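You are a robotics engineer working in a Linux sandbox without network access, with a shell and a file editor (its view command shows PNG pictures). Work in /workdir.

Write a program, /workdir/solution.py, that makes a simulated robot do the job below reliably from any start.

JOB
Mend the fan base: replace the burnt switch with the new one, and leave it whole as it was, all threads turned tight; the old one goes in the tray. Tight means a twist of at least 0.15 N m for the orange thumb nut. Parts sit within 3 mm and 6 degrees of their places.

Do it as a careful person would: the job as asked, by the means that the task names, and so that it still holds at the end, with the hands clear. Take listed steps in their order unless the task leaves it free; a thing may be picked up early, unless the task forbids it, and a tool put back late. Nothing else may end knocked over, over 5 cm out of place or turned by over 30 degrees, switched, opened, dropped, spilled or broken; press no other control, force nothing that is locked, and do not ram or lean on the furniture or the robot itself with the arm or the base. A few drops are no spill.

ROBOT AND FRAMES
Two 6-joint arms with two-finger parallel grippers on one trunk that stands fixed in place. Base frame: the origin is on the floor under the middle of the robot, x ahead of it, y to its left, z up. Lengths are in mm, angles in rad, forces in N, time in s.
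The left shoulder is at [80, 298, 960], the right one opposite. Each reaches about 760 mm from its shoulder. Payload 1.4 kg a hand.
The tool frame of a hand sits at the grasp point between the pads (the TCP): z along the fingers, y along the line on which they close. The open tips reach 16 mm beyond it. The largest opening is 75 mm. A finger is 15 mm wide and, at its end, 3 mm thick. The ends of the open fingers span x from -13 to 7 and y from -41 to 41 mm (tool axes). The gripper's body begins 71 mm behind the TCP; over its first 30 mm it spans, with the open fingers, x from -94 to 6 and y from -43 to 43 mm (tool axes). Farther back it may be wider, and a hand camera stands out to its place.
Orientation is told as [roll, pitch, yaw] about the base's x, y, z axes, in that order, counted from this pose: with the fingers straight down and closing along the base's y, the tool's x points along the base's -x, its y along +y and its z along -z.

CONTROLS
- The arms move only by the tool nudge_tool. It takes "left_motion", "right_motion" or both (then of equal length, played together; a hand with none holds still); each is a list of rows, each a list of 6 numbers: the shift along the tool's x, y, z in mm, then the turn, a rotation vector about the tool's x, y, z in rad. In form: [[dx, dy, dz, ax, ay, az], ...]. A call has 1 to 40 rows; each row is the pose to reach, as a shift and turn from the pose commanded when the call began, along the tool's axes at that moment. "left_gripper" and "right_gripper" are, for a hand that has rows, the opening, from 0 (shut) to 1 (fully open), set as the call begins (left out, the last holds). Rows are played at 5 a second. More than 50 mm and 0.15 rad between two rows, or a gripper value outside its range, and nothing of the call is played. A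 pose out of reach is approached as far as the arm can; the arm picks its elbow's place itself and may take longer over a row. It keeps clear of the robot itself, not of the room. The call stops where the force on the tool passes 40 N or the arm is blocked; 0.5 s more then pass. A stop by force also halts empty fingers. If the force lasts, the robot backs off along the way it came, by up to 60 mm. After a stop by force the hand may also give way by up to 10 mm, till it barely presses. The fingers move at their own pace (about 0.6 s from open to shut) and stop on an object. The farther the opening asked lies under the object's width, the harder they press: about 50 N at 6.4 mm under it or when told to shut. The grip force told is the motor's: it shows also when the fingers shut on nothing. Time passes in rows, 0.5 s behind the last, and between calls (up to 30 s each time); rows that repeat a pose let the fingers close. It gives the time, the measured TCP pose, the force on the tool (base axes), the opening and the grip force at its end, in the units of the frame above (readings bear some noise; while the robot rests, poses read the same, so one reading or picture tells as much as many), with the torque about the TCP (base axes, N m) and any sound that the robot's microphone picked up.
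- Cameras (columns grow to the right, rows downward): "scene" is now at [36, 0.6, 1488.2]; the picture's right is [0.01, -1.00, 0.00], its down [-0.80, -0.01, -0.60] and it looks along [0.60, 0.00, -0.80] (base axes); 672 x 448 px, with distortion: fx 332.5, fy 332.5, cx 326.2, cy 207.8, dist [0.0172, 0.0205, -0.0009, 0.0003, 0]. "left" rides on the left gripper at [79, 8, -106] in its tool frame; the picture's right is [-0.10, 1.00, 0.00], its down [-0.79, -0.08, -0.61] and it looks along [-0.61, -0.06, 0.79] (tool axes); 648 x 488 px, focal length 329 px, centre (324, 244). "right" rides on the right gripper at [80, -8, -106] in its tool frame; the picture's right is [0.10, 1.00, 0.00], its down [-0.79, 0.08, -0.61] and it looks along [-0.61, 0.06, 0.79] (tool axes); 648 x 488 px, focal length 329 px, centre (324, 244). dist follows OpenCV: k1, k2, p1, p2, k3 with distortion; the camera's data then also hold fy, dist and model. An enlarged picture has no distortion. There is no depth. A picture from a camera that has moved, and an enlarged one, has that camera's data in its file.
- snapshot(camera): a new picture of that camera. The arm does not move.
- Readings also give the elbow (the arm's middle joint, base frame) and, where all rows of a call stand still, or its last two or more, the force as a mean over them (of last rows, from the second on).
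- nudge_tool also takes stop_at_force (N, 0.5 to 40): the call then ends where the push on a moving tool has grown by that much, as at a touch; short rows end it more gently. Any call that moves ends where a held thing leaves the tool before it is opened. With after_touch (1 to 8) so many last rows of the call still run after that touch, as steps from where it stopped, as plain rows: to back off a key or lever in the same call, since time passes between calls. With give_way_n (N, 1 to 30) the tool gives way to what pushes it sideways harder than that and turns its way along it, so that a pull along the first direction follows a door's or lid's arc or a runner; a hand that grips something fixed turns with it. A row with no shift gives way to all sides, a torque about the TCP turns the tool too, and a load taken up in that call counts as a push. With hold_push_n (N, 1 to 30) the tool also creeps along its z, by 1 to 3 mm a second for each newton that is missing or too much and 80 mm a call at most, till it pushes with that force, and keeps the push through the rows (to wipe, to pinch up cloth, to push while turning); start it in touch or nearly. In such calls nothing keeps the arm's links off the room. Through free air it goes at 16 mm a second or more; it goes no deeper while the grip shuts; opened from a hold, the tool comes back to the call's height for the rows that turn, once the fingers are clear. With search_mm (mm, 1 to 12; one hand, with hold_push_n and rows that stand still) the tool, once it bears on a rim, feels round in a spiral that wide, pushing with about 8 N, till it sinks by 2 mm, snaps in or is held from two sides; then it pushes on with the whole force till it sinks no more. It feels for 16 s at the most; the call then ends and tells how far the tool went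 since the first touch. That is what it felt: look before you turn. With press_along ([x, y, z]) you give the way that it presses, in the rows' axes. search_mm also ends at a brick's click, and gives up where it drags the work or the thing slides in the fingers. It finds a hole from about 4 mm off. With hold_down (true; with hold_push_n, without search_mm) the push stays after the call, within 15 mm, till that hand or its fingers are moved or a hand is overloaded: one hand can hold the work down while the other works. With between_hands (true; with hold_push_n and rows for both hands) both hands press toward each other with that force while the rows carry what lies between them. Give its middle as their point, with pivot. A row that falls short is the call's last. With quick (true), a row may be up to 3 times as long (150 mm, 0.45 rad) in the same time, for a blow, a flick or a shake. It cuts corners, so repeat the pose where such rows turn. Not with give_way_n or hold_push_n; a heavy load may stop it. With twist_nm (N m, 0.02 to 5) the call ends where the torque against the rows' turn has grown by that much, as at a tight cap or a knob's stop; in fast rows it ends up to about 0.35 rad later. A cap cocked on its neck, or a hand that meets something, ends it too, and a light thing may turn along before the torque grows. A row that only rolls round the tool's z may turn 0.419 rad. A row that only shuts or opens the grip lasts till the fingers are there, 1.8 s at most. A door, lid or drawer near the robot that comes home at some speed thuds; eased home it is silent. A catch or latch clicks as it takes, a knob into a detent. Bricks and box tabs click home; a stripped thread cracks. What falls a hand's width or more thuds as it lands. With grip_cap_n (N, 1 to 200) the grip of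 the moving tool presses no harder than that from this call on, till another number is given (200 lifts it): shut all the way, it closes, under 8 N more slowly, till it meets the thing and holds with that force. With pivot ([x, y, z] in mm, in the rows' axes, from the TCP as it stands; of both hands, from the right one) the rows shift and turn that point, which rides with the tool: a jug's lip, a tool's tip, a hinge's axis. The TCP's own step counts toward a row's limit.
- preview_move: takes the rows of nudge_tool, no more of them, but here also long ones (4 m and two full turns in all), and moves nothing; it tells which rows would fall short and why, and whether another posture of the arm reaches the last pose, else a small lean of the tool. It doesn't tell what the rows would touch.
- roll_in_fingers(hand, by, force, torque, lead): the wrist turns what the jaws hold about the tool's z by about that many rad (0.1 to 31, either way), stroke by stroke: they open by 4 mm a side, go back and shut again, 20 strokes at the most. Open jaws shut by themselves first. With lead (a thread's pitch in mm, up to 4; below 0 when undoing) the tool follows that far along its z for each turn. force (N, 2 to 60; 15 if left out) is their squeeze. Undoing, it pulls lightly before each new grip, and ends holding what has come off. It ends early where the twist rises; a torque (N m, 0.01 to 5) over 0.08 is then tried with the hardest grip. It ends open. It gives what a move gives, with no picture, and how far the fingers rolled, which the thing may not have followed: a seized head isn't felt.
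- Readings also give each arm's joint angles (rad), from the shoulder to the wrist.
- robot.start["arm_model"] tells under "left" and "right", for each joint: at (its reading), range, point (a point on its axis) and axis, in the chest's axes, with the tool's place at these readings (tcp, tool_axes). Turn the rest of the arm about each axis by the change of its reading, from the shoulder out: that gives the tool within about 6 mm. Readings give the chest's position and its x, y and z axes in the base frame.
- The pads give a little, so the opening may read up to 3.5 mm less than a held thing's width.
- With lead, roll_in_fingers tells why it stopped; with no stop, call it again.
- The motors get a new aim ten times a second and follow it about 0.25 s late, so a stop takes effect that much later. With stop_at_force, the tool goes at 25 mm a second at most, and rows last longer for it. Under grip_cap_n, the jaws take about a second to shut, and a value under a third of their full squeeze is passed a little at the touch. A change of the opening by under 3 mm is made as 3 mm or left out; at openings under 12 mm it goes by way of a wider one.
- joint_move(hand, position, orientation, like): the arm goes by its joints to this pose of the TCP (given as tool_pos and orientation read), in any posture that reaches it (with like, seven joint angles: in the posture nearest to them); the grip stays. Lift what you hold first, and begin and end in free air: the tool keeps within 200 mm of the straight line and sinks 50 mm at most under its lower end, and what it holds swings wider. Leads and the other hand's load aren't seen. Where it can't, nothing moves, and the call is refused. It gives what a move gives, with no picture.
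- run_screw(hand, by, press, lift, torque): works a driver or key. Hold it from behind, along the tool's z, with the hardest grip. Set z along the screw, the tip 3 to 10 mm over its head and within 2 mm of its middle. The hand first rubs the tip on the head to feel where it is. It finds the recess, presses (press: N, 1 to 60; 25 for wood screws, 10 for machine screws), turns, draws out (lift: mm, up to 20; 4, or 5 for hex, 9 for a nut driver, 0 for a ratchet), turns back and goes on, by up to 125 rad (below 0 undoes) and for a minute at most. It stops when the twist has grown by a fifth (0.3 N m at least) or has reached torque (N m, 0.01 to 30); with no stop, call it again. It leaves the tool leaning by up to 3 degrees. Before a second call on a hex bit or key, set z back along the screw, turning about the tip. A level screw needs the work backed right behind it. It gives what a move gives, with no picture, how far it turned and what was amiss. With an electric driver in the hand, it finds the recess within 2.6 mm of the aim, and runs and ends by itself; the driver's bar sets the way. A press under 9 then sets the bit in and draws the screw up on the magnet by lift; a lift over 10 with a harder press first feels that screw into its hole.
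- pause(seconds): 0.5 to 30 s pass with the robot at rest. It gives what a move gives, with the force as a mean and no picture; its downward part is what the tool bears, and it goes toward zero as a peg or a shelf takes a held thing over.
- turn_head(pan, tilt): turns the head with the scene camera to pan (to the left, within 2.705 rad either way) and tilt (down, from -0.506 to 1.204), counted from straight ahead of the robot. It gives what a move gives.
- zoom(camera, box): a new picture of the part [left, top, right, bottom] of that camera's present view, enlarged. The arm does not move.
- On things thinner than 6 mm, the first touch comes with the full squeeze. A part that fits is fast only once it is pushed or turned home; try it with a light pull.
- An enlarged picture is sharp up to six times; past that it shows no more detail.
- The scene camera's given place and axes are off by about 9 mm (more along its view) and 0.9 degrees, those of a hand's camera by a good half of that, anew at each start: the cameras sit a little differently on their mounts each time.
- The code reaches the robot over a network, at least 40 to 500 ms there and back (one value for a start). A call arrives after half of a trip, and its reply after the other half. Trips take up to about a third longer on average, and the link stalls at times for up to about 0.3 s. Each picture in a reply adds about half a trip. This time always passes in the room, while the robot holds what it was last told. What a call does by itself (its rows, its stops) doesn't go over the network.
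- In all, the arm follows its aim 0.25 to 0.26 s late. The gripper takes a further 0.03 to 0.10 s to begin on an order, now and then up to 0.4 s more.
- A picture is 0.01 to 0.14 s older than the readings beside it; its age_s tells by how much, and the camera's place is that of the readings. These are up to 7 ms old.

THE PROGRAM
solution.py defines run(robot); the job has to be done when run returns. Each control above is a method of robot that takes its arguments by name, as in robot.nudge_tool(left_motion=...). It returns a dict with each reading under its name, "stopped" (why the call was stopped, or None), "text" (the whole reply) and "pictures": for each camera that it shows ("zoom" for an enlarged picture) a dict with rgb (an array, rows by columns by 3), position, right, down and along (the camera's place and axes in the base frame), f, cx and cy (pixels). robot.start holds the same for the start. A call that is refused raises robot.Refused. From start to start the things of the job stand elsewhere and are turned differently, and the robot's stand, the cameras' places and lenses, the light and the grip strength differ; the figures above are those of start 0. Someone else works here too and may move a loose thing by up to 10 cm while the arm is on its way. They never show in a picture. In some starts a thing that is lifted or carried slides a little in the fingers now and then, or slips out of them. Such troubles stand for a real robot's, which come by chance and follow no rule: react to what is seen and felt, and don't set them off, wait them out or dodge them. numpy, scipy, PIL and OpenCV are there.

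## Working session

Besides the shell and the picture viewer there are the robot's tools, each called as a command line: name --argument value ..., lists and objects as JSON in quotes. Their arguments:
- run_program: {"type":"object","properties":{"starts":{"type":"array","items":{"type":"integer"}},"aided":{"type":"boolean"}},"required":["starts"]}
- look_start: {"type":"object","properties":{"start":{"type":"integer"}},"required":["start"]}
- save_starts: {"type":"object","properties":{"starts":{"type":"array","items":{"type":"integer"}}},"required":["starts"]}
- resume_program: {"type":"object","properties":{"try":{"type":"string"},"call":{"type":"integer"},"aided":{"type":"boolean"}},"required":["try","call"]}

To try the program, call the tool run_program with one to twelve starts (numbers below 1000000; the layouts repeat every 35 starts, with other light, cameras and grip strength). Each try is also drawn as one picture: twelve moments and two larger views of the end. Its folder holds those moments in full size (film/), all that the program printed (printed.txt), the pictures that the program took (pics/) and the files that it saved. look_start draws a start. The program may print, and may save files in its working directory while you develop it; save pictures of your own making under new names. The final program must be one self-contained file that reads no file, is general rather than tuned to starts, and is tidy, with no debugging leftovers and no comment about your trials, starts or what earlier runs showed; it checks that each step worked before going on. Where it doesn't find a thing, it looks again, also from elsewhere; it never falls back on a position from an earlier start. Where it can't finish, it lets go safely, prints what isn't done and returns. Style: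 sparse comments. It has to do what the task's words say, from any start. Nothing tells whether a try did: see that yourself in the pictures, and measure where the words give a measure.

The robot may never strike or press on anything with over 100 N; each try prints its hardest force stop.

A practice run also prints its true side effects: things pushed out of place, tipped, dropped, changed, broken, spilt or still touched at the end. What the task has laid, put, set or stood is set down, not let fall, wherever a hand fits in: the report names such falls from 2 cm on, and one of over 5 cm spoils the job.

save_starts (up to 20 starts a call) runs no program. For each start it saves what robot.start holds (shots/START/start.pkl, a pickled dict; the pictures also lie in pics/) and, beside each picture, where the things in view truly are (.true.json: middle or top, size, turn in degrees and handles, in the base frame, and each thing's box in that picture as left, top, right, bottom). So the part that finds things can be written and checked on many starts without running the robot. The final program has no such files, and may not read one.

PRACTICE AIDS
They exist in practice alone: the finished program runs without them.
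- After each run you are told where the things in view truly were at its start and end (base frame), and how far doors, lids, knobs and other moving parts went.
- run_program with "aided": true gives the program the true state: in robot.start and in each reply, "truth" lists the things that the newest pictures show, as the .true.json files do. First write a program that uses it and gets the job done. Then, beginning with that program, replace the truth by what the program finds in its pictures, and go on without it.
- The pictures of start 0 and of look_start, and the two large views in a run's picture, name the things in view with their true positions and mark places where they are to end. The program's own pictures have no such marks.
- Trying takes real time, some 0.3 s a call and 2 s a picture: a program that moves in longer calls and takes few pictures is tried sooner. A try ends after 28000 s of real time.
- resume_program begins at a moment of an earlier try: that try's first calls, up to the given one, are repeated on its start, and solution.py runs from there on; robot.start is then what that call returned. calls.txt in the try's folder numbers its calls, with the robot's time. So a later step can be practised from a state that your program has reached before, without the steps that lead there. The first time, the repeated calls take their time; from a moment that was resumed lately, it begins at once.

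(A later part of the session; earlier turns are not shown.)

```bash
cd /workdir; cut -c1-230 runs/017_start4/log.txt | sed -n '1,60p;150,230p'
```

```text
===== 0 get_ready []
   0 mount left [  85.63    3.74 -110.37] 0.98
   0 mount right [  86.89  -18.34 -114.19] 0.92
   1 7 r n27  [ 257.1 -503.6 1031.5] lag [ 0.3 -1.  -0.7] [-0.3 -0.  -0.4] F [-1.5  1.2 -1.4] M [-0.02 -0.02 -0.01] w 75.0  
   2 12 l n23  [ 254.1  501.1 1032.2] lag [-2.7 -1.5 -0. ] [-0.2  0.2  0.3] F [-0.7 -0.6 -0.7] M [-0.02  0.01  0.01] w 75.0  
   7 search leaflet 0.99 [237.2 106.   -0.1] tilt 0.0 yaw 9.7
   7 search tray 0.73 [  88.  -299.5    0.5] tilt 0.0 yaw 89.9
   9 recognise new switch 0.73 0.77 [ -11.6 -181.1    5.7] tilt 90.7 yaw 52.7
  10 23 l n26 g75 [-27.4   7.8 197. ] lag [-2.5 -0.   0.1] [-0.2  0.2  0.3] F [-2.4  0.8 -0.6] M [-0.03  0.02 -0.01] w 75.0  
  11   sight fan base 0.96 301 change [  1.1  -1.8 -10.6] [-1.51  0.97  1.64]
  12 28 l n21 g75 [  -8.4 -183.    74.6] lag [-2.6  1.1  1.8] [-0.2  0.6  0.4] F [-2.8  2.7  0.3] M [0.   0.01 0.  ] w 75.0  
  13   sight fan base 1.0 64 change [1.4 2.5 0.3] [0.24 0.07 0.02]
  14 recognise new switch 0.73 0.83 [ -13.1 -182.2    7.5] tilt 90.6 yaw 52.0
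CHECKPOINT 1 call 14
===== 1 take_off ['near thumb nut']
  15 36 l n28 g40 [-61.6  61.8 117.5] lag [-3.2 -1.6  1.1] [-0.3  0.7 -0.1] F [-0.3  0.2  1. ] M [-0.04  0.08 -0.01] w 39.9  
  16   sight fan base 0.83 79 change [ 1.4 -2.4 -1.1] [-0.34 -0.01  0.03]
  17 41 l n24  [-53.4  71.4 116.4] lag [ 0.5 -1.3 -0.1] [-0.6 -0.2  0.6] F [-2.1  0.   0.2] M [-0.01 -0.03  0.04] w 39.9  
  18   sight fan base 0.92 198 change [2.4 0.8 1.3] [ 0.17 -0.88  0.11]
  19 43 l n2  [-55.3  71.9  99.8] lag [-1.4 -0.7  1.4] [-0.4  0.2  0.3] F [0.1 0.2 0.6] M [-0.01  0.02  0.02] w 39.9  
  20 44 l n1  [-55.6  70.9  98.3] lag [-2.8 -2.3  1. ] [-0.5  0.5  0.4] F [-1.7  0.6  0. ] M [-0.04  0.02 -0.01] w 39.9  
  21 44 l n1  [-54.1  72.6  98. ] lag [-2.6 -2.1  0.7] [-0.5  0.7  0.6] F [-2.1  0.   0.4] M [-0.03  0.04  0.  ] w 39.9  
  22 46 l n2 g0 [-54.3  73.1  98.1] lag [-2.8 -1.6  0.8] [-0.5  0.6  0.4] F [-0.3 -0.2  2. ] M [-0.03 -0.05  0.06] w 24.8 {'grip_cap_n': 40} 
  23 51 l n23  [-56.1  65.9  99.3] lag [-0.1  0.4  1.5] [ 0.1  0.6 -2.2] F [-0.8  0.6  8.2] M [-0.03  0.12 -0.06] w 24.8  
  24 53 l n2 g40 [-56.2  65.6  99.7] lag [-0.2  0.1  1.9] [-0.   0.2 -1.2] F [-0.1 -0.2  0.6] M [ 0.02  0.05 -0.01] w 39.7  
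  25 58 l n23  [-75.3  99.1 100.2] lag [-23.4  24.9   3.1] [7.6 5.9 4.1] F [-3.8 12.5 14.9] M [-0.14 -0.21  0.25] w 38.9  
  26 61 l n2 g0 [-63.2  88.   98.1] lag [-11.5  13.5   0.7] [4.  2.4 0.4] F [-1.1  8.1 10.5] M [ 0.03  0.01 -0.01] w 0.0 {'grip_cap_n': 20} 
  26 TROUBLE the fingers missed the near thumb nut
  27 62 l n2 g30 [-77.8  92.1  99.9] lag [-26.   17.9   2.7] [5.3 6.3 0.5] F [-3.   6.3  7.6] M [-0.09 -0.06 -0.03] w 29.4  
  28 64 l n7  [-74.8  92.8 121.7] lag [ 0.5 -1.4 -2.2] [-0.6 -0.1  0.3] F [ 0.5  0.8 -0.8] M [-0.06  0.01 -0.01] w 30.0  
  29 73 l n40 g40 [-62.7  63.3 156.2] lag [-3.4 -0.6 -1.2] [-0.3  1.6 -1.2] F [ 1.6 -1.  -0.9] M [-0.02  0.01 -0.01] w 39.9  
  30 75 l n5 g40 [-61.   62.6 116.7] lag [-2.6 -0.9  0.3] [-0.3  1.  -0.2] F [ 0.6 -0.4  1.1] M [-0.04  0.04  0.02] w 39.9  
  31   sight fan base 0.82 80 change [-2.1 -0.2 -1.4] [ 0.11  0.56 -0.05]
  32 81 l n24  [-52.9  71.3 116.4] lag [ 1.  -1.5  0. ] [-0.5 -0.1  0.6] F [-1.3  0.8 -0.8] M [-0.06  0.02  0.02] w 39.9  
  33   sight fan base 0.93 198 change [1.7 0.8 1. ] [ 0.13 -0.46  0.06]
  34 82 l n2  [-56.2  72.4  99.9] lag [-2.3 -0.3  1. ] [-0.2  0.6  0.2] F [0.4 0.7 2.1] M [-0.03  0.04  0.02] w 39.9  
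  35 83 l n1  [-54.   71.4  99. ] lag [-1.9 -1.6  0.9] [-0.5  0.6  0.3] F [ 0.7 -0.5  0.7] M [-0.05  0.03  0.02] w 39.9  
  36 83 l n1  [-53.3  72.5  98.7] lag [-1.2 -1.5  0.7] [-0.7  0.5  0.3] F [-0.9  0.3  0.2] M [-0.03  0.04  0.01] w 39.9  
  37 85 l n2 g0 [-54.3  73.4  98.6] lag [-2.2 -0.6  0.6] [-0.2  0.7  0.4] F [-0.6  0.1  1.1] M [-0.01 -0.03  0.01] w 25.2 {'grip_cap_n': 20} 
  38 91 l n23  [-56.9  65.   99.5] lag [-0.3  0.2  1.1] [ 0.3  0.6 -2.5] F [-1.1  0.   5.4] M [ 0.11  0.21 -0.02] w 25.2  
  39 93 l n2 g40 [-56.6  64.8  99.9] lag [0.  0.  1.5] [ 0.   0.2 -1.4] F [-0.2 -0.1  0.5] M [0.02 0.01 0.02] w 39.1  
  40 98 l n23  [-74.2  99.4 100.3] lag [-21.6  25.9   2.5] [8.1 5.6 4. ] F [-3.  12.4 13.7] M [-0.15 -0.17  0.25] w 38.2  
  41 101 l n2 g0 [-63.7  86.3  98.4] lag [-11.3  12.5   0.3] [3.9 2.5 0.5] F [-2.   8.3  8. ] M [ 0.04  0.   -0.03] w 0.0 {'grip_cap_n': 20} 
  41 TROUBLE the fingers missed the near thumb nut
  42 102 l n2 g30 [-78.6  90.3 100.6] lag [-26.2  16.9   2.6] [5.1 6.2 0.7] F [-5.   6.   5.2] M [-0.04 -0.1  -0.01] w 29.4  
  43 104 l n7  [-76.   90.1 123.3] lag [ 0.8 -1.6 -1.4] [-0.5 -0.3  0.3] F [ 0.6  0.  -1.4] M [-0.04 -0.04 -0.02] w 30.0  
  44 113 l n40 g40 [-61.8  63.6 156.1] lag [-2.5 -0.2 -1.2] [-0.3  1.1 -0.6] F [ 2.1 -1.   1.3] M [ 0.01  0.04 -0.05] w 39.9  
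  45 115 l n5 g40 [-62.   63.3 117.3] lag [-3.6 -0.1  0.8] [-0.5  0.8 -0.3] F [0.5 0.4 1. ] M [-0.03  0.07 -0.02] w 39.9  
  46   sight fan base 0.81 79 change [-1.7 -0.1 -1.4] [ 0.05  0.44 -0.04]
  47 120 l n24  [-53.3  71.2 116.5] lag [ 0.6 -1.6  0.1] [-0.4 -0.2  0.8] F [-2.2 -0.3 -0.7] M [-0.04 -0.04  0.03] w 39.9  
  48   sight fan base 0.92 196 change [1.5 0.5 1. ] [ 0.13 -0.32  0.06]
  49 122 l n2  [-54.8  72.1 101.2] lag [-0.9 -0.6  1.8] [-0.2  0.6  0.5] F [-0.2 -0.8  0.2] M [-0.01  0.05  0.02] w 39.9  
  50 122 l n1  [-54.8  71.5  98.6] lag [-1.6 -1.7  0.7] [-0.4  0.6  0.7] F [0.3 0.6 0.7] M [-0.02  0.    0.03] w 39.9  
  51 123 l n1  [-54.2  72.4  98.3] lag [-1.7 -1.8 -0.3] [-0.3  0.5  0.5] F [-1.3  0.4  0.3] M [-0.01  0.03  0.02] w 39.9  
  52 124 l n1  [-53.1  73.7  98.4] lag [-0.8 -0.7 -1. ] [-0.3  0.3  0.3] F [ 0.1 -1.7 -1. ] M [-0.02  0.    0.01] w 39.9  
  53 125 l n1  [-53.   72.6  98.8] lag [-0.1 -1.  -1.4] [-0.3 -0.  -0.1] F [ 1.1 -0.2 -1. ] M [ 0.01 -0.01  0.03] w 39.9  
  54 127 l n2 g0 [-54.1  73.3  99.8] lag [-1.2 -0.3 -0.4] [0.  0.3 0. ] F [ 0.   0.3 -0.4] M [-0.09 -0.11  0.02] w 25.0 {'grip_cap_n': 20} 
  55 132 l n23  [-57.7  63.7 100.9] lag [-0.3 -0.6  0.1] [-0.1  0.4 -2.4] F [-1.1  0.6  0.9] M [ 0.06  0.08 -0.02] w 25.2  
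  56 133 l n2 g40 [-57.3  64.5 101.1] lag [0.1 0.1 0.3] [-0.3 -0.  -0.1] F [-1.2  1.2  0.9] M [-0.01 -0.02  0.02] w 39.9  
  57 138 l n23  [-50.1  72.2 100.4] lag [ 2.8 -1.5 -0.3] [-0.4 -0.4  1.9] F [-2.1  0.2 -0.2] M [-0.03 -0.01  0.04] w 39.9  
 141 344 l n14  [ 55.6 -66.9 101.5] lag [-2.1  2.  -2.9] [0.6 0.7 1.9] F [ 2.8 -2.6  0.4] M [ 0.   -0.01  0.06] w 39.9  
 142 346 l n2 g0 [ 55.9 -67.4 101.3] lag [-1.8  1.5 -3.1] [0.2 0.9 0.3] F [ 1.  -0.6 -0.1] M [0.   0.   0.03] w 25.0 {'grip_cap_n': 20} 
 143 350 l n14  [ 55.8 -66.  101.6] lag [-2.5  1.4 -3.1] [ 0.3  0.9 -2.1] F [ 2.7 -1.3  0.7] M [-0.17 -0.04 -0.05] w 25.0  
 144 351 l n2 g40 [ 56.4 -66.5 101.2] lag [-1.9  0.9 -3.5] [ 0.3  0.6 -0.2] F [ 1.5 -0.6 -0.5] M [-0.01  0.02  0.01] w 39.9  
 145 354 l n14  [ 54.7 -67.8 101.2] lag [-3.   1.1 -3.5] [0.4 0.6 1.9] F [ 2.9 -1.6 -0.3] M [-0.02  0.02  0.01] w 39.9  
 146 356 l n2 g0 [ 55.8 -67.7 101.2] lag [-1.9  1.2 -3.5] [0.1 0.7 0.3] F [ 0.9 -0.7 -0.2] M [ 0.04 -0.09 -0.01] w 25.2 {'grip_cap_n': 20} 
 147 360 l n14  [ 56.1 -65.6 101.4] lag [-2.2  1.8 -3.5] [ 0.2  1.  -2.3] F [ 2.5 -0.6  0.6] M [-0.16 -0.1  -0.02] w 25.2  
 148 361 l n2 g40 [ 57.5 -66.4 102.1] lag [-0.8  1.  -2.8] [ 0.1  0.6 -0.3] F [ 2.7 -1.1 -1.2] M [ 0.    0.02 -0.04] w 39.3  
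 149 365 l n14  [ 56.  -68.3 102. ] lag [-1.7  0.6 -3. ] [0.3 0.7 1.2] F [ 2.4 -1.9 -1. ] M [-0.02  0.03  0.04] w 39.3  
 150 367 l n2 g0 [ 55.9 -68.6 101.7] lag [-1.8  0.3 -3.3] [0.1 0.8 0.2] F [ 1.4 -0.8 -0.1] M [0.02 0.18 0.02] w 24.8 {'grip_cap_n': 20} 
 151 370 l n14  [ 56.7 -65.4 101.6] lag [-1.6  2.  -3.6] [ 0.3  0.7 -1.5] F [-0.1  1.6  0.5] M [-0.27 -0.12 -0.04] w 24.8  
 152 371 l n2 g40 [ 58.2 -67.  102.9] lag [-0.1  0.4 -2.3] [ 0.1  0.5 -0.3] F [-0.7  0.7 -1.3] M [-0.02  0.02 -0.04] w 39.7  
 153 375 l n14  [ 55.  -68.4 101.9] lag [-2.7  0.5 -3.4] [0.5 0.8 1.9] F [ 3.5 -2.3 -0.3] M [0.01 0.09 0.02] w 39.7  
 154 377 l n2 g0 [ 55.8 -68.2 102. ] lag [-1.9  0.7 -3.3] [0.2 0.8 0.4] F [ 1.7 -1.  -0.3] M [ 0.   -0.02  0.06] w 25.2 {'grip_cap_n': 20} 
 155 380 l n14  [ 56.5 -65.3 102.2] lag [-1.8  2.1 -3.3] [ 0.4  1.  -2.4] F [0.1 0.5 0.2] M [-0.17 -0.1  -0.02] w 25.2  
 156 381 l n2 g40 [ 57.1 -66.5 103.2] lag [-1.2  0.9 -2.3] [ 0.3  0.6 -0.6] F [ 2.3 -1.2 -0.8] M [0.01 0.03 0.  ] w 39.3  
 157 385 l n14  [ 55.6 -68.3 102.5] lag [-2.1  0.6 -3.1] [0.5 0.7 1.9] F [ 2.7 -2.3 -0.4] M [-0.01  0.02  0.03] w 39.3  
 158 387 l n2 g0 [ 56.  -67.9 102.1] lag [-1.7  1.  -3.5] [0.3 0.7 0.4] F [ 0.9 -0.8 -0.2] M [ 0.01 -0.06  0.04] w 25.0 {'grip_cap_n': 20} 
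 159 390 l n14  [ 56.2 -65.6 102.2] lag [-2.1  1.8 -3.6] [ 0.4  0.8 -2.1] F [ 3.2 -0.4  0.1] M [-0.07  0.04 -0.02] w 25.0  
 160 391 l n2 g40 [ 58.  -67.3 103.3] lag [-0.3  0.1 -2.5] [ 0.3  0.4 -0.5] F [ 0.4 -0.2 -1.2] M [-0.03  0.02  0.02] w 39.9  
 161 395 l n14  [ 55.6 -68.  103.3] lag [-2.1  0.9 -2.6] [0.4 0.5 1.1] F [ 2.9 -1.5 -0.6] M [ 0.   -0.01  0.01] w 39.9  
 162 397 l n2 g0 [ 56.  -69.1 104.4] lag [-1.7 -0.2 -1.5] [-0.1  0.6  0.3] F [-0.7  0.3 -0.1] M [0.06 0.16 0.01] w 25.2 {'grip_cap_n': 20} 
 163 400 l n14  [ 56.7 -65.9 104.5] lag [-1.6  1.5 -1.6] [ 0.4  0.8 -2.5] F [3.1 0.5 0.4] M [-0.14 -0.05 -0.01] w 25.2  
 164 401 l n2 g40 [ 57.6 -66.8 104.3] lag [-0.7  0.6 -1.8] [ 0.4  0.8 -0.3] F [ 1.  -0.1 -0.2] M [-0.01  0.05 -0.05] w 39.1  
 165 405 l n14  [ 55.8 -68.  103.3] lag [-1.9  0.9 -2.9] [0.3 0.5 1.2] F [ 2.4 -1.  -1.3] M [0.04 0.06 0.01] w 39.1  
 166 407 l n2 g0 [ 55.9 -67.9 103.1] lag [-1.8  1.  -3.1] [0.2 0.8 0.5] F [ 0.4 -0.4 -0.2] M [ 0.   -0.02  0.06] w 25.2 {'grip_cap_n': 20} 
 167 410 l n14  [ 56.1 -65.9 103. ] lag [-2.2  1.5 -3.4] [ 0.4  0.8 -2. ] F [ 3.2 -0.1  1. ] M [-0.14  0.01 -0.05] w 25.2  
 168 412 l n2 g40 [ 57.4 -66.7 103.9] lag [-0.9  0.7 -2.5] [ 0.4  0.5 -0.3] F [ 2.3 -0.9 -0.6] M [0.03 0.04 0.04] w 39.3  
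 169 415 l n14  [ 55.1 -67.8 103.7] lag [-2.6  1.1 -2.7] [0.5 0.7 1.9] F [ 2.2 -2.6 -0.1] M [0.   0.01 0.  ] w 39.3  
 170 417 l n2 g0 [ 55.6 -68.2 103.2] lag [-2.1  0.7 -3.2] [0.4 0.7 0.5] F [ 0.9 -0.6 -0.4] M [ 0.   -0.03  0.01] w 24.8 {'grip_cap_n': 20} 
 171 420 l n14  [ 56.  -66.1 103.2] lag [-2.3  1.3 -3.5] [ 0.3  1.  -2.3] F [ 2.5 -0.2 -0.1] M [-0.25 -0.15 -0.03] w 24.8  
 172 422 l n2 g40 [ 56.5 -67.4 104.1] lag [-1.8  0.  -2.6] [ 0.1  0.8 -0.3] F [ 2.1 -1.  -0.7] M [ 0.01  0.04 -0.01] w 39.7  
 173 425 l n14  [ 54.8 -68.5 103.6] lag [-2.9  0.4 -3.1] [0.2 0.8 1.7] F [ 2.9 -2.3  0. ] M [0.01 0.02 0.01] w 39.7  
 174 427 l n2 g0 [ 55.4 -69.1 103.7] lag [-2.3 -0.2 -3. ] [0.1 0.8 0.2] F [ 2.4 -1.6 -0.1] M [-0.01  0.16  0.06] w 25.2 {'grip_cap_n': 20} 
 175 431 l n14  [ 56.1 -66.2 103.4] lag [-2.2  1.2 -3.6] [ 0.2  0.8 -1.3] F [-1.4  1.3  0.6] M [-0.16  0.01 -0.03] w 25.2  
 176 433 l n2 g40 [ 55.2 -66.  102.7] lag [-3.1  1.4 -4.3] [ 0.3  0.9 -1.1] F [-0.2  0.2 -0.4] M [ 0.03  0.02 -0.04] w 39.3  
 177 436 l n14  [ 55.1 -68.5 104.1] lag [-2.6  0.4 -2.9] [0.2 0.8 1.9] F [ 2.5 -2.4 -1.5] M [-0.01  0.05  0.01] w 39.3  
 178 438 l n2 g0 [ 55.9 -68.5 103.8] lag [-1.8  0.4 -3.2] [0.1 0.7 0.3] F [ 2.8 -2.  -0.2] M [ 0.    0.07 -0.01] w 25.0 {'grip_cap_n': 20} 
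 179 442 l n14  [ 56.6 -65.6 103.9] lag [-1.7  1.8 -3.4] [ 0.5  0.9 -1.6] F [ 0.9 -0.6  0.6] M [-0.07 -0.03 -0.04] w 24.8  
 180 443 l n2 g40 [ 57.8 -66.1 104.8] lag [-0.5  1.3 -2.5] [ 0.5  0.6 -0.5] F [ 2.  -1.  -1.3] M [0.04 0.04 0.  ] w 39.9  
 181 446 l n14  [ 55.2 -67.5 104.6] lag [-2.5  1.4 -2.7] [0.5 0.6 1.8] F [ 2.4 -1.7 -1. ] M [ 0.   -0.03 -0.03] w 39.9  
 182 448 l n2 g0 [ 55.8 -68.2 104.2] lag [-1.9  0.7 -3.1] [0.2 0.7 0.2] F [ 1.4 -1.1 -0. ] M [ 0.04 -0.01  0.01] w 25.2 {'grip_cap_n': 20} 
 183 452 l n14  [ 55.7 -66.  104.2] lag [-2.6  1.4 -3.3] [ 0.4  0.9 -2.1] F [ 4.1 -0.4  0.3] M [-0.06  0.05 -0.03] w 25.2  
 184 453 l n2  [ 55.8 -66.6 105. ] lag [-2.5  0.8 -6.5] [ 0.5  0.9 -0.9] F [ 2.  -1.4 -6.1] M [-0.12  0.   -0.05] w 25.2  
 185 454 l n1  [ 55.6 -66.5 104.3] lag [-2.7  0.9 -3.2] [ 0.5  1.  -0.8] F [3.5 0.  0.3] M [-0.02  0.11 -0.05] w 25.2  
 186 455 l n2 g40 [ 57.2 -67.4 104. ] lag [-1.1  0.  -3.5] [ 0.3  0.6 -0.4] F [ 2.2 -0.8 -0.3] M [-0.02  0.    0.01] w 39.1  
 187 458 l n14  [ 55.2 -67.8 104.7] lag [-2.5  1.1 -2.9] [0.4 0.7 1.8] F [ 2.3 -2.7 -0.5] M [ 0.   -0.02 -0.01] w 39.1  
 188 460 l n2 g0 [ 55.7 -68.6 104.7] lag [-2.   0.3 -2.9] [0.4 0.8 0.4] F [ 0.6 -0.4 -0.4] M [0.   0.01 0.06] w 25.2 {'grip_cap_n': 20} 
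 189 464 l n14  [ 56.  -66.  104.8] lag [-2.3  1.4 -3. ] [ 0.3  0.9 -2. ] F [ 3.9 -1.  -0.3] M [-0.16 -0.03 -0.03] w 25.2  
 190 465 l n2  [ 56.1 -66.4 105.4] lag [-2.2  1.  -6.4] [ 0.4  0.8 -0.7] F [ 0.7 -0.4 -6.6] M [-0.09 -0.04 -0.06] w 25.2  
 191 466 l n1  [ 56.2 -65.6 104.9] lag [-2.1  1.8 -2.9] [ 0.4  0.9 -0.6] F [-0.3 -0.7 -0.3] M [-0.04  0.04 -0.03] w 25.2  
 192 467 l n2 g40 [ 57.  -66.5 105.4] lag [-1.3  0.9 -2.4] [ 0.4  0.7 -0.3] F [ 0.5 -0.4 -1.2] M [ 0.01  0.03 -0.01] w 39.3  
 193 470 l n14  [ 54.8 -68.3 105.1] lag [-2.9  0.6 -2.8] [0.4 0.6 1.8] F [ 3.8 -1.6  0.1] M [-0.02  0.01 -0.01] w 39.3  
 194 472 l n2 g0 [ 55.6 -68.4 104.7] lag [-2.1  0.5 -3.2] [0.3 0.7 0.3] F [ 1.3 -0.8 -0.1] M [ 0.03 -0.04 -0.02] w 24.8 {'grip_cap_n': 20} 
 195 476 l n14  [ 56.1 -66.  104.7] lag [-2.2  1.4 -3.4] [ 0.2  1.1 -2.1] F [3.3 0.2 0.3] M [-0.27 -0.03 -0.03] w 24.8  
 196 477 l n2  [ 56.2 -66.2 105.2] lag [-2.1  1.2 -6.9] [ 0.3  1.2 -1.1] F [ 0.8  0.3 -6.3] M [-0.22 -0.04 -0.05] w 24.8  
 197 478 l n1  [ 56.2 -65.7 104.7] lag [-2.1  1.7 -3.4] [ 0.4  1.1 -0.8] F [1.9 0.  0.2] M [-0.18  0.07 -0.05] w 24.8  
 198 479 l n2 g40 [ 56.7 -67.4 105.9] lag [-1.6  0.  -2.3] [ 0.2  0.7 -0.1] F [ 3.1 -1.1 -0.7] M [-0.05  0.03 -0.04] w 39.7  
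 199 482 l n14  [ 55.3 -67.9 104.8] lag [-2.4  1.  -3.4] [0.2 0.8 2. ] F [ 3.1 -2.  -0.3] M [ 0.01  0.02 -0.03] w 39.7  
 200 484 l n2 g0 [ 55.9 -68.4 104.6] lag [-1.8  0.5 -3.6] [0.  0.9 0.4] F [ 1.9 -1.3 -0.2] M [ 0.    0.01 -0.01] w 25.2 {'grip_cap_n': 20} 
 201 488 l n14  [ 55.8 -65.8 104.9] lag [-2.5  1.6 -3.5] [ 0.4  0.9 -2.1] F [ 3.4 -1.9 -0.1] M [-0.13  0.05 -0.01] w 25.2  
 202 489 l n2  [ 56.1 -66.2 105.6] lag [-2.2  1.2 -6.8] [ 0.4  0.9 -0.8] F [ 0.3 -0.4 -5.2] M [-0.14 -0.04 -0.05] w 25.2  
 203 489 l n1  [ 56.  -66.  105.1] lag [-2.3  1.4 -3.3] [ 0.5  0.8 -0.7] F [ 4.2 -1.2 -0.6] M [ 0.04  0.06 -0.08] w 25.2  
 204 491 l n2 g40 [ 55.5 -65.7 104.3] lag [-2.8  1.7 -4.1] [ 0.5  1.  -0.7] F [-0.8  0.4 -0.5] M [ 0.   -0.03 -0.03] w 39.3  
 205 494 l n14  [ 54.6 -68.5 105.2] lag [-3.1  0.4 -3.3] [0.6 0.7 1.8] F [ 2.  -2.5 -0.2] M [ 0.01  0.03 -0.01] w 39.3  
 206 497 l n2 g0 [ 55.9 -68.7 104.8] lag [-1.8  0.2 -3.7] [0.3 0.7 0.3] F [ 1.6 -0.7 -0.3] M [-0.03  0.05  0.05] w 24.8 {'grip_cap_n': 20} 
 207 500 l n14  [ 56.2 -65.9 105. ] lag [-2.1  1.5 -3.7] [ 0.6  0.7 -2.2] F [ 2.9 -0.4 -0.6] M [-0.11 -0.01 -0.05] w 24.8  
 208 501 l n2  [ 56.3 -66.2 105.7] lag [-2.   1.2 -7. ] [ 0.6  0.7 -1. ] F [ 0.9 -0.7 -5.6] M [-0.11 -0.03 -0.04] w 24.8  
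 209 502 l n1  [ 56.4 -66.2 105. ] lag [-1.9  1.2 -3.7] [ 0.6  0.7 -1. ] F [ 4.  -1.1  0.8] M [-0.02  0.01 -0.04] w 24.8  
 210 503 l n2 g40 [ 57.4 -66.5 105.6] lag [-0.9  0.9 -3.1] [ 0.4  0.5 -0.3] F [ 2.8 -1.3 -0.7] M [ 0.03  0.04 -0.01] w 39.7  
 211 506 l n14  [ 56.3 -67.4 106.3] lag [-1.4  1.5 -2.5] [0.5 0.6 1.9] F [ 2.5 -2.1 -0.2] M [0.02 0.   0.  ] w 39.7  
 212 508 l n2 g0 [ 55.7 -68.4 106.6] lag [-2.   0.5 -2.2] [0.4 0.7 0.3] F [ 0.9 -0.4 -0.4] M [-0.03  0.04  0.02] w 25.2 {'grip_cap_n': 20} 
 213 512 l n14  [ 56.  -66.2 106.6] lag [-2.3  1.2 -2.4] [ 0.4  1.1 -2.1] F [ 2.5 -0.4  1.3] M [-0.1   0.01 -0.01] w 25.2  
 214 513 l n2  [ 55.6 -66.6 107.4] lag [-2.7  0.8 -5.6] [ 0.5  1.  -1. ] F [ 0.1  0.  -5.5] M [-0.11 -0.02 -0.05] w 25.2  
 215 514 l n1  [ 56.2 -66.1 106.5] lag [-2.1  1.3 -2.5] [ 0.6  1.1 -0.8] F [0.8 0.2 0.8] M [-0.11  0.01 -0.04] w 25.2  
 216 515 l n2 g40 [ 59.3 -67.9 107.7] lag [ 1.  -0.6 -1.3] [ 0.   0.1 -0.2] F [ 0.4 -0.  -0.5] M [ 0.   -0.06  0.01] w 39.3  
 217 518 l n14  [ 54.8 -68.4 106.5] lag [-2.9  0.5 -2.5] [0.4 0.7 1.8] F [ 2.8 -2.3  0.6] M [ 0.01 -0.01  0.04] w 39.3  
 218 520 l n2 g0 [ 55.6 -68.8 106.1] lag [-2.1  0.1 -2.9] [0.3 0.8 0.3] F [ 2.  -1.3 -0.5] M [0.01 0.03 0.  ] w 25.0 {'grip_cap_n': 20} 
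 219 524 l n14  [ 56.2 -66.2 106.1] lag [-2.1  1.2 -3.2] [ 0.6  0.8 -2.3] F [ 3.6 -0.6 -0.3] M [-0.14 -0.03 -0.07] w 25.0  
 220 525 l n2  [ 56.4 -65.9 106.5] lag [-1.9  1.5 -6.8] [ 0.5  0.7 -0.6] F [-3.9  1.6 -8.8] M [-0.05 -0.01 -0.03] w 25.0  
 221 526 l n1  [ 56.5 -65.8 106. ] lag [-1.8  1.6 -3.3] [ 0.6  0.7 -0.7] F [-1.1 -0.4 -0.1] M [ 0.03  0.08 -0.08] w 25.0  
```

```bash
cd /workdir; grep -n "TROUBLE\|CHECK\|cpu\|PLAN" runs/017_start*/log.txt | cut -c1-220; grep -n -B14 -A12 TROUBLE runs/017_start5/log.txt | cut -c1-250 | head -70
```

```text
runs/017_start0/log.txt:15:CHECKPOINT 1 call 15
runs/017_start0/log.txt:112:CHECKPOINT 2 call 106
runs/017_start0/log.txt:321:CHECKPOINT 3 call 309
runs/017_start0/log.txt:322:cpu 12.013316179
runs/017_start4/log.txt:14:CHECKPOINT 1 call 14
runs/017_start4/log.txt:28:  26 TROUBLE the fingers missed the near thumb nut
runs/017_start4/log.txt:44:  41 TROUBLE the fingers missed the near thumb nut
runs/017_start4/log.txt:128:CHECKPOINT 2 call 120
runs/017_start4/log.txt:266:CHECKPOINT 3 call 252
runs/017_start4/log.txt:267:cpu 11.486668215
runs/017_start5/log.txt:14:CHECKPOINT 1 call 14
runs/017_start5/log.txt:127: 123 TROUBLE the right arm: stopped in row 4 (right hand): the held thing left the tool; the commanded pose is now the measured one
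runs/017_start5/log.txt:138: 134 PLAN near thumb nut from [-56.4  65.  103.5] tilt 179.1 yaw -105.5 left width 25.5 39.5 roll -1 lean 59 cost 10.76 stops
runs/017_start5/log.txt:160: 151 TROUBLE the left arm: stopped in row 4 (left hand): the held thing left the tool; the commanded pose is now the measured one
runs/017_start5/log.txt:166: 156 PLAN near thumb nut from [-59.2  63.8  86.5] tilt 0.9 yaw 43.4 right width 25.5 39.5 roll -1 lean 5 cost 1.39 
runs/017_start5/log.txt:187: 174 TROUBLE the right arm: stopped in row 8 (right hand): the held thing left the tool; the commanded pose is now the measured one
runs/017_start5/log.txt:193: 179 PLAN near thumb nut from [-54.4  66.1  88.5] tilt 0.8 yaw 29.5 right width 25.5 39.5 roll -1 lean 0 cost 1.37 
runs/017_start5/log.txt:210: 193 TROUBLE the right arm: stopped in row 8 (right hand): the held thing left the tool; the commanded pose is now the measured one
runs/017_start5/log.txt:222:cpu 20.299860436
runs/017_start9/log.txt:14:CHECKPOINT 1 call 14
runs/017_start9/log.txt:113:CHECKPOINT 2 call 108
runs/017_start9/log.txt:298:CHECKPOINT 3 call 287
runs/017_start9/log.txt:299:cpu 11.597953581
113- 112 255 r n2  [-59.7  67.2 103.7] lag [-1.8 -0.8 -3.4] [-0.1 -0.2 -1. ] F [-0.3 -0.4 -2.3] M [ 0.13 -0.12 -0.07] w 24.7  
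114- 113 256 r n2  [-60.4  67.5 104.9] lag [-2.  -0.  -6.2] [ 0.   0.  -0.7] F [-0.2 -0.9 -8.7] M [ 0.   -0.16 -0.04] w 24.7  
115- 114 258 r n1  [-60.7  67.5 103.1] lag [-2.3  0.1 -0. ] [-0.   0.2 -0.6] F [-0.2  0.8  1.6] M [ 0.18 -0.05 -0.02] w 24.7  
116- 115 259 r n2 g40 [-59.8  69.4 103. ] lag [-0.3  0.8 -0. ] [ 0.1  0.1 -0.6] F [-0.7 -0.8  0.8] M [-0.02 -0.02 -0.03] w 39.8  
117- 116 262 r n13  [-56.3  74.2 103.2] lag [2.7 0.8 0.3] [ 0.2 -0.9  1.8] F [-0.8 -0.4  1.3] M [ 0.01 -0.01 -0.03] w 39.8  
118- 117 264 r n2 g0 [-57.3  74.3 103.2] lag [2.1 1.6 0.3] [ 0.2 -0.8  0.4] F [-0.8 -0.3  1.7] M [-0.05 -0.06  0.01] w 24.7 {'grip_cap_n': 20} 
119- 118 267 r n13  [-62.2  66.3 104.6] lag [-4.3  0.3  1.1] [-0.   0.6 -2.2] F [-1.2  1.8  7. ] M [ 0.09 -0.06 -0.11] w 24.7  
120- 119 269 r n2  [-62.   66.5 105.2] lag [-4.   0.3 -2.3] [-0.2  0.6 -1.1] F [-3.5 -0.4 -0.6] M [ 0.1  -0.13 -0.04] w 24.7  
121- 120 270 r n2  [-62.5  66.4 106.3] lag [-4.3  0.6 -5.1] [-0.1  0.7 -0.9] F [-1.2  0.1 -3.9] M [ 0.05 -0.16 -0.08] w 24.7  
122- 121 271 r n4  [-64.6  66.6 113. ] lag [ -5.5   2.4 -14.8] [ 0.5  1.9 -0.2] F [  2.2   0.8 -15.9] M [ 0.07 -0.04 -0.02] w 24.7  
123- 122   measure near thumb nut 0.11 4 change [1.5 0.1 0.8] [-0.   0.8 -0. ]
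124- 122   measure near thumb nut 0.35 18 change [6.2 0.1 3.6] [-0.3  1.7 -0. ]
125- 122 PLACE near thumb nut [-149.1   66.2    0. ] tilt 0.0 yaw 75.1 True
126- 123 275 r n14  [-88.7  68.2 130.3] lag [ 46.3 -44.5  86.8] [ 1.   0.8 15.3] F [-2.4 -2.9 -0.4] M [0.02 0.03 0.02] w 0.0  {'stopped': 'stopped in row 4 (right hand): the held thing left the tool; the commanded pose is now the measured one', 'stop
127: 123 TROUBLE the right arm: stopped in row 4 (right hand): the held thing left the tool; the commanded pose is now the measured one
128- 124 276 r n2 g0 [-88.5  68.3 130.7] lag [ 0.2 -0.1  0.4] [ 0.1 -0.1  0. ] F [-0.2 -0.4 -0.1] M [ 0.   -0.02 -0.02] w 0.0 {'grip_cap_n': 20} 
129- 125 278 r n2 g30 [-88.2  68.2 130.8] lag [ 0.3 -0.3  0.5] [ 0.1 -0.1 -0.1] F [ 0. -0.  0.] M [ 0.   -0.01  0.  ] w 30.1  
130- 126 280 r n5  [-88.1  68.7 152.6] lag [ 0.5  0.2 -3.2] [-0.1 -0.  -0. ] F [-0.6  0.  -1.2] M [ 0.01  0.01 -0.01] w 30.1  
131- 127   sight fan base 0.65 122 change [-0.3 -2.6 -2. ] [-0.14  0.26 -0.24]
132- 128 recognise near thumb nut 0 0 
133- 129 288 r n34  [ 157.3 -375.   289.4] lag [-1.2 -2.4  0.1] [-0.8  0.1  0.6] F [-1.4  1.4 -1.2] M [-0.05  0.03  0.04] w 30.1  
134- 131 recognise near thumb nut 0.81 0.89 [-56.3  67.4 100.4] tilt 176.6 yaw 56.3
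135- 132 297 r n33 g75 [-62.3  60.1 164.9] lag [1.3 0.8 0.6] [ 0.1 -0.6 -0.6] F [-2.1 -1.6 -0.8] M [-0.02 -0.04 -0.02] w 74.9  
136- 133   sight fan base 0.96 178 change [-0.6 -1.1  2.1] [0.06 0.09 0.17]
137- 134 recognise near thumb nut 0.8 0.39 [-56.4  65.  103.5] tilt 179.1 yaw 164.5
138- 134 PLAN near thumb nut from [-56.4  65.  103.5] tilt 179.1 yaw -105.5 left width 25.5 39.5 roll -1 lean 59 cost 10.76 stops
139- 135 312 r n33  [ 155.4 -373.1  290. ] lag [ 0.2 -0.3 -1. ] [-0.3 -0.1 -0.3] F [-1.3  1.4 -1.6] M [-0.06  0.01 -0.03] w 74.9  
--
146- 141 327 l n3  [-65.3  52.9 111.7] lag [-4.7 -0.3 -1.3] [-0.3  1.3 -0.2] F [-1.2  0.9  1.3] M [ 0.01  0.04 -0.01] w 40.0  
147- 142 328 l n1  [-62.9  54.8 112.5] lag [-5.4 -0.9 -1.4] [-0.4  1.3 -0.4] F [ 0.4 -0.2  2.2] M [-0.04  0.02  0.  ] w 40.0  
148- 143 329 l n1  [-63.   55.9 112.5] lag [-6.  -0.6 -1.8] [-0.1  1.  -0.4] F [0.  1.3 0.4] M [ 0.01  0.02 -0.04] w 40.0  
149- 144   sight fan base 0.69 83 change [-0.2  0.4  0.1] [-0.26  0.16 -0.09]
150- 145   sight near thumb nut 0.57 25 change [-4.1 -1.2 -0.7] [ 1.27 -3.82  0.22]
151- 145     likeness 0.75
152- 146 331 l n2  [-59.4  60.1 102.7] lag [-2.2 -0.5  1.7] [ 0.2 -0.7  0. ] F [-0.6  1.5 -0.3] M [ 0.   -0.07  0.02] w 40.0  
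153- 147 332 l n1  [-60.6  58.2  99.3] lag [-2.2 -0.8  0.7] [ 0.3 -0.7 -0.2] F [-0.1  0.4  0.2] M [ 0.01 -0.02 -0.01] w 40.0  
154- 148 334 l n2 g0 [-61.9  59.1  98.3] lag [-2.4  0.8 -0.3] [ 0.5 -0.4 -0. ] F [-1.3  1.2  0.6] M [-0.04 -0.02 -0.02] w 25.4 {'grip_cap_n': 20} 
155- 149 336 l n7  [-63.1  53.2 108.5] lag [ -7.5  -2.6 -19.9] [-1.1  3.4 -1.2] F [  2.2  -0.8 -10.6] M [-0.18 -0.07  0.04] w 25.0  
156- 150   measure near thumb nut 0.04 1 change [-0.1  0.  -0. ] [-0.  0.  0.]
157- 150   measure near thumb nut 0.42 14 change [ 3.7 -0.1  5. ] [0.  0.4 0.1]
158- 150 PLACE near thumb nut [-149.6   58.7   12.8] tilt 92.5 yaw -15.4 False
159- 151 339 l n33  [-78.2  50.5 123.8] lag [ 43.9 -59.8  77.5] [-86.8 -34.5 105.4] F [ 0.6 -0.8 -0.3] M [-0.01 -0.02  0.02] w 0.0  {'stopped': 'stopped in row 4 (left hand): the held thing left the tool; the commanded pose is now the measured one', 
160: 151 TROUBLE the left arm: stopped in row 4 (left hand): the held thing left the tool; the commanded pose is now the measured one
161- 152 340 l n2 g0 [-77.7  50.5 123.9] lag [ 0.4 -0.4  0.1] [-0.1 -0.1  0. ] F [ 0.4 -0.7  0.1] M [-0.04 -0.02  0.02] w 0.0 {'grip_cap_n': 20} 
162- 153 342 l n2 g30 [-77.7  50.7 123.8] lag [ 0.5 -0.3  0. ] [-0.1 -0.1  0. ] F [ 0.4 -0.2  0.2] M [-0.02  0.02  0.02] w 30.1  
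163- 154 343 l n5  [-76.8  49.9 145.6] lag [ 0.1 -1.1 -3.2] [ 0.1  0.1 -0.1] F [ 0.7 -0.4 -1.6] M [-0.01  0.05 -0.03] w 30.1  
164- 155   sight fan base 0.65 80 change [ 0.2  1.  -0.7] [0.12 0.04 0.05]
165- 156 recognise near thumb nut 0.75 0.5 [-59.2  63.8  86.5] tilt 0.9 yaw 43.4
166- 156 PLAN near thumb nut from [-59.2  63.8  86.5] tilt 0.9 yaw 43.4 right width 25.5 39.5 roll -1 lean 5 cost 1.39 
167- 157 354 l n38  [-559.6  333.3  289.5] lag [ 0.5  1.3 -1.1] [ 0.6 -0.2  0.1] F [-1.2 -1.5 -1.4] M [ 0.   -0.02  0.01] w 30.1  
168- 158 362 r n35 g40 [-54.4  62.6 141.6] lag [ 2.9 -4.2 -2.2] [-0.5 -0.4 -0.9] F [-2.4 -2.1 -0.6] M [ 0.01 -0.02 -0.04] w 39.8  
169- 159   sight fan base 0.88 142 change [ 1.1  0.2 -0.5] [-0.2  -0.02 -0.17]
170- 160   sight near thumb nut 0.44 24 change [-5.3  0.8  1. ] [-1.49  0.06  3.35]
171- 160     likeness 0.91
172- 161 364 r n2  [-51.2  66.4 117.5] lag [ 2.5 -3.8 -3.4] [-1.  -0.2  0.5] F [1.5 0.8 0.9] M [-0.03 -0.01  0.03] w 39.8  
173- 162 365 r n1  [-54.8  67.5 117.5] lag [ 2.7 -3.5 -5.9] [-1.2 -0.2  0.4] F [2.8 1.6 0.3] M [-0.03 -0.02  0.05] w 39.8  
174- 163 366 r n1  [-55.   67.9 118.8] lag [ 3.4 -3.5 -7.2] [-1.1 -0.2  0.2] F [ 0.7  0.  -2.2] M [-0.02 -0.07  0.02] w 39.8  
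175- 164 367 r n1  [-55.6  68.5 120.5] lag [ 4.  -2.7 -7.1] [-1.  -0.3 -0. ] F [ 1.3  0.6 -0.9] M [0.01 0.   0.02] w 39.8  
176- 165 368 r n1  [-55.4  68.9 122.4] lag [ 5.1 -2.  -5.3] [-0.6 -0.4 -0.2] F [ 2.4  2.3 -0.1] M [ 0.02 -0.02  0.01] w 39.8  
177- 166   sight fan base 0.87 123 change [-0.4  0.6 -0.4] [-0.09 -0.03  0.17]
178- 167   sight near thumb nut 0.39 21 change [-0.3  1.3 -0.3] [-0.71 -1.09  2.1 ]
179- 167     likeness 0.89
180- 168 370 r n2  [-55.5  66.2 111.7] lag [ 3.2 -3.1 -0.6] [-0.9 -0.2  0.7] F [-0.9 -0.1  1.2] M [-0.04 -0.01  0.02] w 39.8  
181- 169 371 r n1  [-56.1  65.3 105.6] lag [ 1.7 -3.3 -1.5] [-0.5 -0.3  0.6] F [-0.7 -1.1  1.3] M [-0.02  0.02  0.03] w 39.8  
182- 170 372 r n1  [-55.7  67.9 104.2] lag [ 2.5 -2.1 -2.5] [-0.1 -0.3  0.3] F [-2.5 -2.7 -0.1] M [-0.01  0.07  0.02] w 39.8  
183- 171 373 r n1  [-55.9  67.8 104.7] lag [ 2.7 -1.1 -2.9] [ 0.1 -0.5 -0.1] F [-0.6 -0.8 -0.5] M [ 0.02  0.01 -0.02] w 39.8  
184- 172 374 r n1  [-55.7  68.8 106.1] lag [ 3.8  0.5 -2. ] [ 0.2 -0.3 -0.4] F [-2.4 -3.2 -0.2] M [ 0.01  0.   -0.02] w 39.8  
185- 173 376 r n2 g0 [-54.6  66.5 104.4] lag [ 3.  -1.9 -3.7] [-0.1 -0.3 -0.4] F [1.5 1.4 1.4] M [-0.04  0.04 -0.03] w 25.4 {'grip_cap_n': 20} 
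186- 174 379 r n8  [-55.   66.4 132.1] lag [ 2.6 -1.6 -6.1] [-0.4  0.  -0.2] F [1.2 0.6 0.2] M [-0.02 -0.01 -0.01] w 0.0  {'stopped': 'stopped in row 8 (right hand): the held thing left the tool; the commanded pose is now the measured one', 'stopped 
187: 174 TROUBLE the right arm: stopped in row 8 (right hand): the held thing left the tool; the commanded pose is now the measured one
```

```bash
cd /workdir; ls runs/017_start4/ov runs/017_start0/ov runs/017_start9/ov | tr '\n' ' '; grep -n "measure\|sight near\|sight far" runs/017_start[049]/log.txt | cut -c1-150; cat dev/mont.py
```

```text
runs/017_start0/ov: 0009_rec.jpg 0012_sight.jpg 0014_sight.jpg 0015_rec.jpg 0018_sight.jpg 0020_sight.jpg 0022_sight.jpg 0090_measure.jpg 0092_sight.jpg 0093_measure.jpg 0103_sight.jpg 0104_sight.jpg 0105_sight.jpg 0106_rec.jpg 0108_sight.jpg 0110_sight.jpg 0291_measure.jpg 0293_sight.jpg 0294_measure.jpg 0308_sight.jpg 0309_sight.jpg  runs/017_start4/ov: 0009_rec.jpg 0011_sight.jpg 0013_sight.jpg 0014_rec.jpg 0016_sight.jpg 0018_sight.jpg 0031_sight.jpg 0033_sight.jpg 0046_sight.jpg 0048_sight.jpg 0107_measure.jpg 0109_sight.jpg 0110_measure.jpg 0119_sight.jpg 0120_sight.jpg 0122_sight.jpg 0124_sight.jpg 0236_measure.jpg 0239_measure.jpg 0252_sight.jpg  runs/017_start9/ov: 0009_rec.jpg 0011_sight.jpg 0013_sight.jpg 0014_rec.jpg 0016_sight.jpg 0018_sight.jpg 0091_measure.jpg 0093_sight.jpg 0094_measure.jpg 0105_sight.jpg 0106_sight.jpg 0107_sight.jpg 0108_rec.jpg 0110_sight.jpg 0112_sight.jpg 0274_measure.jpg 0276_sight.jpg 0277_measure.jpg 0286_sight.jpg 0287_sight.jpg runs/017_start0/log.txt:91:  90   measure near thumb nut 0.46 17 change [-2.4 -0.1  0.1] [ 0.   2.9 -0. ]
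runs/017_start0/log.txt:92:  90   measure near thumb nut 0.53 20 change [-2.9 -0.1  1.3] [ 0.1  1.9 -0. ]
runs/017_start0/log.txt:97:  93   measure near thumb nut 0.3 12 change [1.8 0.1 1.7] [-0.  1.  0.]
runs/017_start0/log.txt:98:  93   measure near thumb nut 0.45 18 change [ 1.3 -0.   3.4] [ 0.  -0.8  0. ]
runs/017_start0/log.txt:109: 104   sight near thumb nut 0.34 19 change [ 1.7 -2.1  0.1] [-0.01 -0.01 -2.26]
runs/017_start0/log.txt:298: 291   measure far thumb nut 0.32 12 change [-2.5 -0.1 -1.9] [-0.  -0.8  0. ]
runs/017_start0/log.txt:299: 291   measure far thumb nut 0.25 12 change [6.3 0.3 5.4] [ 0.2 -4.2 -0.1]
runs/017_start0/log.txt:303: 294   measure far thumb nut 0.29 11 change [-0.7  0.1 -0.4] [-0.1 -1.3  0. ]
runs/017_start0/log.txt:304: 294   measure far thumb nut 0.45 18 change [-4.7  0.   3.5] [ 0.   1.3 -0. ]
runs/017_start0/log.txt:319: 309   sight far thumb nut 0.48 27 change [-0.6  1.7 -0.4] [0.04 0.03 1.33]
runs/017_start4/log.txt:110: 107   measure near thumb nut 0.27 11 change [-0.9 -0.   0.4] [-0.   3.6 -0. ]
runs/017_start4/log.txt:111: 107   measure near thumb nut 0.38 15 change [-1.7 -0.1  1.9] [ 0.   2.8 -0. ]
runs/017_start4/log.txt:115: 110   measure near thumb nut 0.39 16 change [0.8 0.  0.5] [ 0.2 -0.9 -0.1]
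runs/017_start4/log.txt:116: 110   measure near thumb nut 0.4 17 change [-0.3  0.   2.2] [ 0.1 -1.4 -0.1]
runs/017_start4/log.txt:126: 120   sight near thumb nut 0.46 26 change [-0.7  0.8 -1.5] [-0.08  0.11  1.17]
runs/017_start4/log.txt:245: 236   measure far thumb nut 0.37 14 change [1.5 0.  1.8] [ 0.  -3.4 -0.1]
runs/017_start4/log.txt:246: 236   measure far thumb nut 0.39 15 change [ 1.2 -0.1  2.3] [-0.  -3.6 -0. ]
runs/017_start4/log.txt:250: 239   measure far thumb nut 0.34 13 change [1.7 0.2 0.7] [ 0. -2. -0.]
runs/017_start4/log.txt:251: 239   measure far thumb nut 0.42 16 change [ 0.7 -0.3  2.8] [-0.2 -3.   0. ]
runs/017_start4/log.txt:264: 252   sight far thumb nut 0.41 22 change [-1.1  2.3  0.2] [ 0.08 -0.06 -0.67]
runs/017_start9/log.txt:92:  91   measure near thumb nut 0.34 13 change [-2.8  0.1 -0.4] [-0.   4.3  0. ]
runs/017_start9/log.txt:93:  91   measure near thumb nut 0.38 15 change [-3.8 -0.2  1.2] [-0.   3.5  0. ]
runs/017_start9/log.txt:97:  94   measure near thumb nut 0.33 13 change [-2.8  0.1 -0.4] [-0.   4.3  0. ]
runs/017_start9/log.txt:98:  94   measure near thumb nut 0.35 14 change [-3.9 -0.1  1.6] [ 0.1  2.9 -0. ]
runs/017_start9/log.txt:110: 106   sight near thumb nut 0.32 18 change [-0.6 -1.  -0.3] [-0.04  0.06 -0.69]
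runs/017_start9/log.txt:280: 274   measure far thumb nut 0.28 13 change [ 4.5 -0.1  1.6] [ 0.2 -3.6 -0. ]
runs/017_start9/log.txt:281: 274   measure far thumb nut 0.36 16 change [ 2.3 -0.2  6.3] [ 0.1 -2.5 -0. ]
runs/017_start9/log.txt:285: 277   measure far thumb nut 0.3 14 change [ 3.5 -0.2  1.7] [ 0.1  0.7 -0. ]
runs/017_start9/log.txt:286: 277   measure far thumb nut 0.39 17 change [ 1.7 -0.1  7.2] [ 0.  -3.6  0. ]
runs/017_start9/log.txt:296: 287   sight far thumb nut 0.36 20 change [0.9 0.1 0.8] [-0.06 -0.07 -0.61]
import sys
from PIL import Image, ImageDraw
# mont.py out cols scale files...
out,cols,sc=sys.argv[1],int(sys.argv[2]),float(sys.argv[3]); fs=sys.argv[4:]
ims=[Image.open(f).convert('RGB') for f in fs]
w=int(max(i.width for i in ims)*sc); h=int(max(i.height for i in ims)*sc)
W=Image.new('RGB',(w*cols,h*((len(ims)+cols-1)//cols)))
for j,im in enumerate(ims):
    im=im.resize((int(im.width*sc),int(im.height*sc)),Image.LANCZOS)
    ImageDraw.Draw(im).text((3,3),fs[j].split('/')[-1],fill=(255,255,0))
    W.paste(im,(w*(j%cols),h*(j//cols)))
W.save(out)
```

View /workdir/runs/017_start4/film.png

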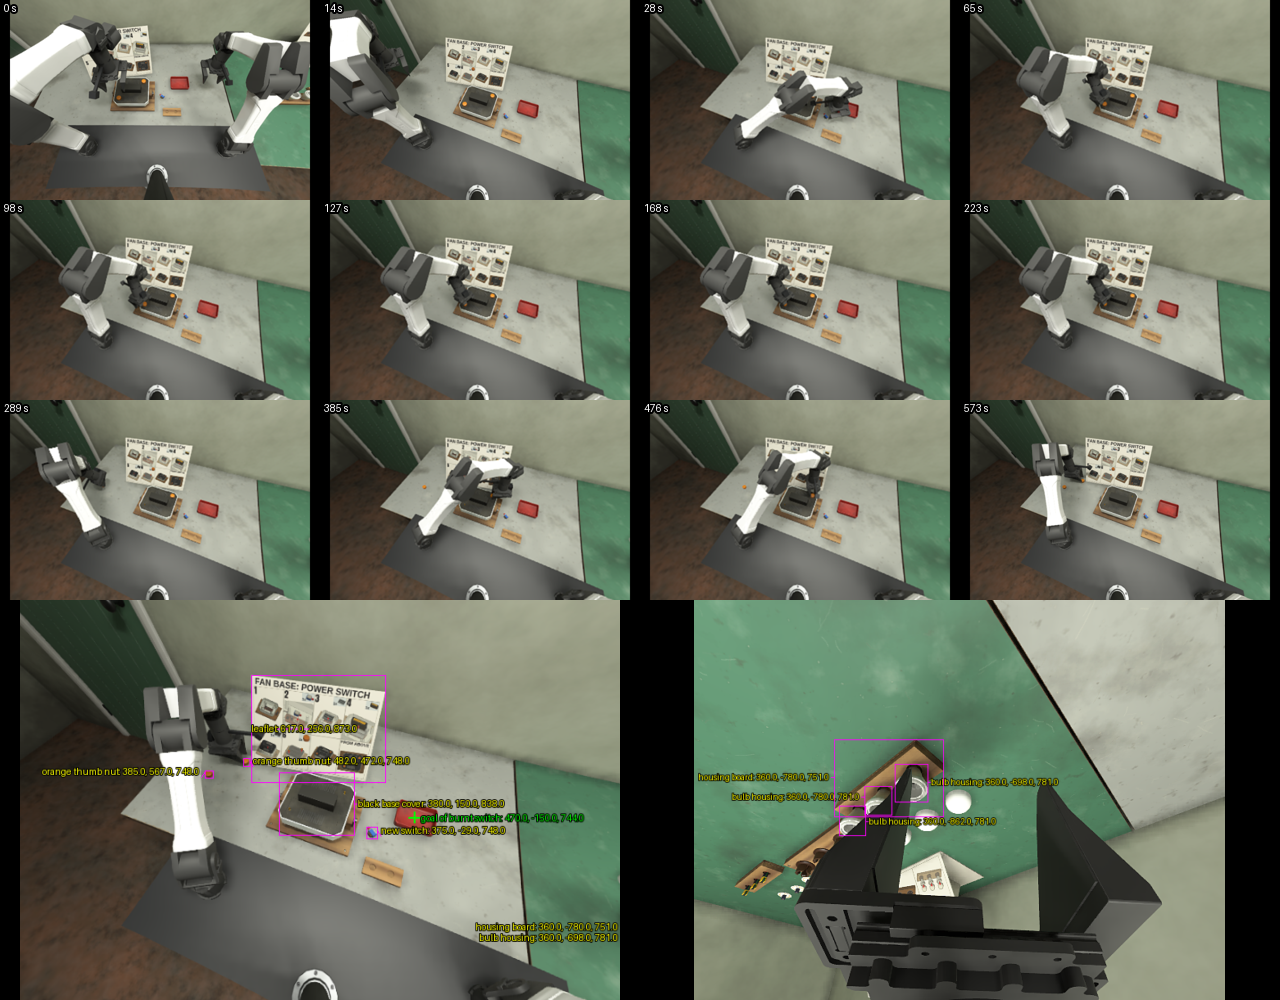

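```bash
cd /workdir; python dev/mont.py dev/a.png 3 0.75 runs/017_start4/ov/{0107_measure,0110_measure,0120_sight,0236_measure}.jpg runs/017_start0/ov/{0090_measure,0104_sight}.jpg; ls runs/017_start4/pics | head -30
```

```text
000_left.json
000_left.png
000_right.json
000_right.png
000_scene.json
000_scene.png
005_scene.json
005_scene.png
007_scene.json
007_scene.png
008_zoom.json
008_zoom.png
009_scene.json
009_scene.png
010_scene.json
010_scene.png
011_zoom.json
011_zoom.png
014_left.json
014_left.png
017_left.json
017_left.png
018_zoom.json
018_zoom.png
021_left.json
021_left.png
024_left.json
024_left.png
041_left.json
041_left.png
```

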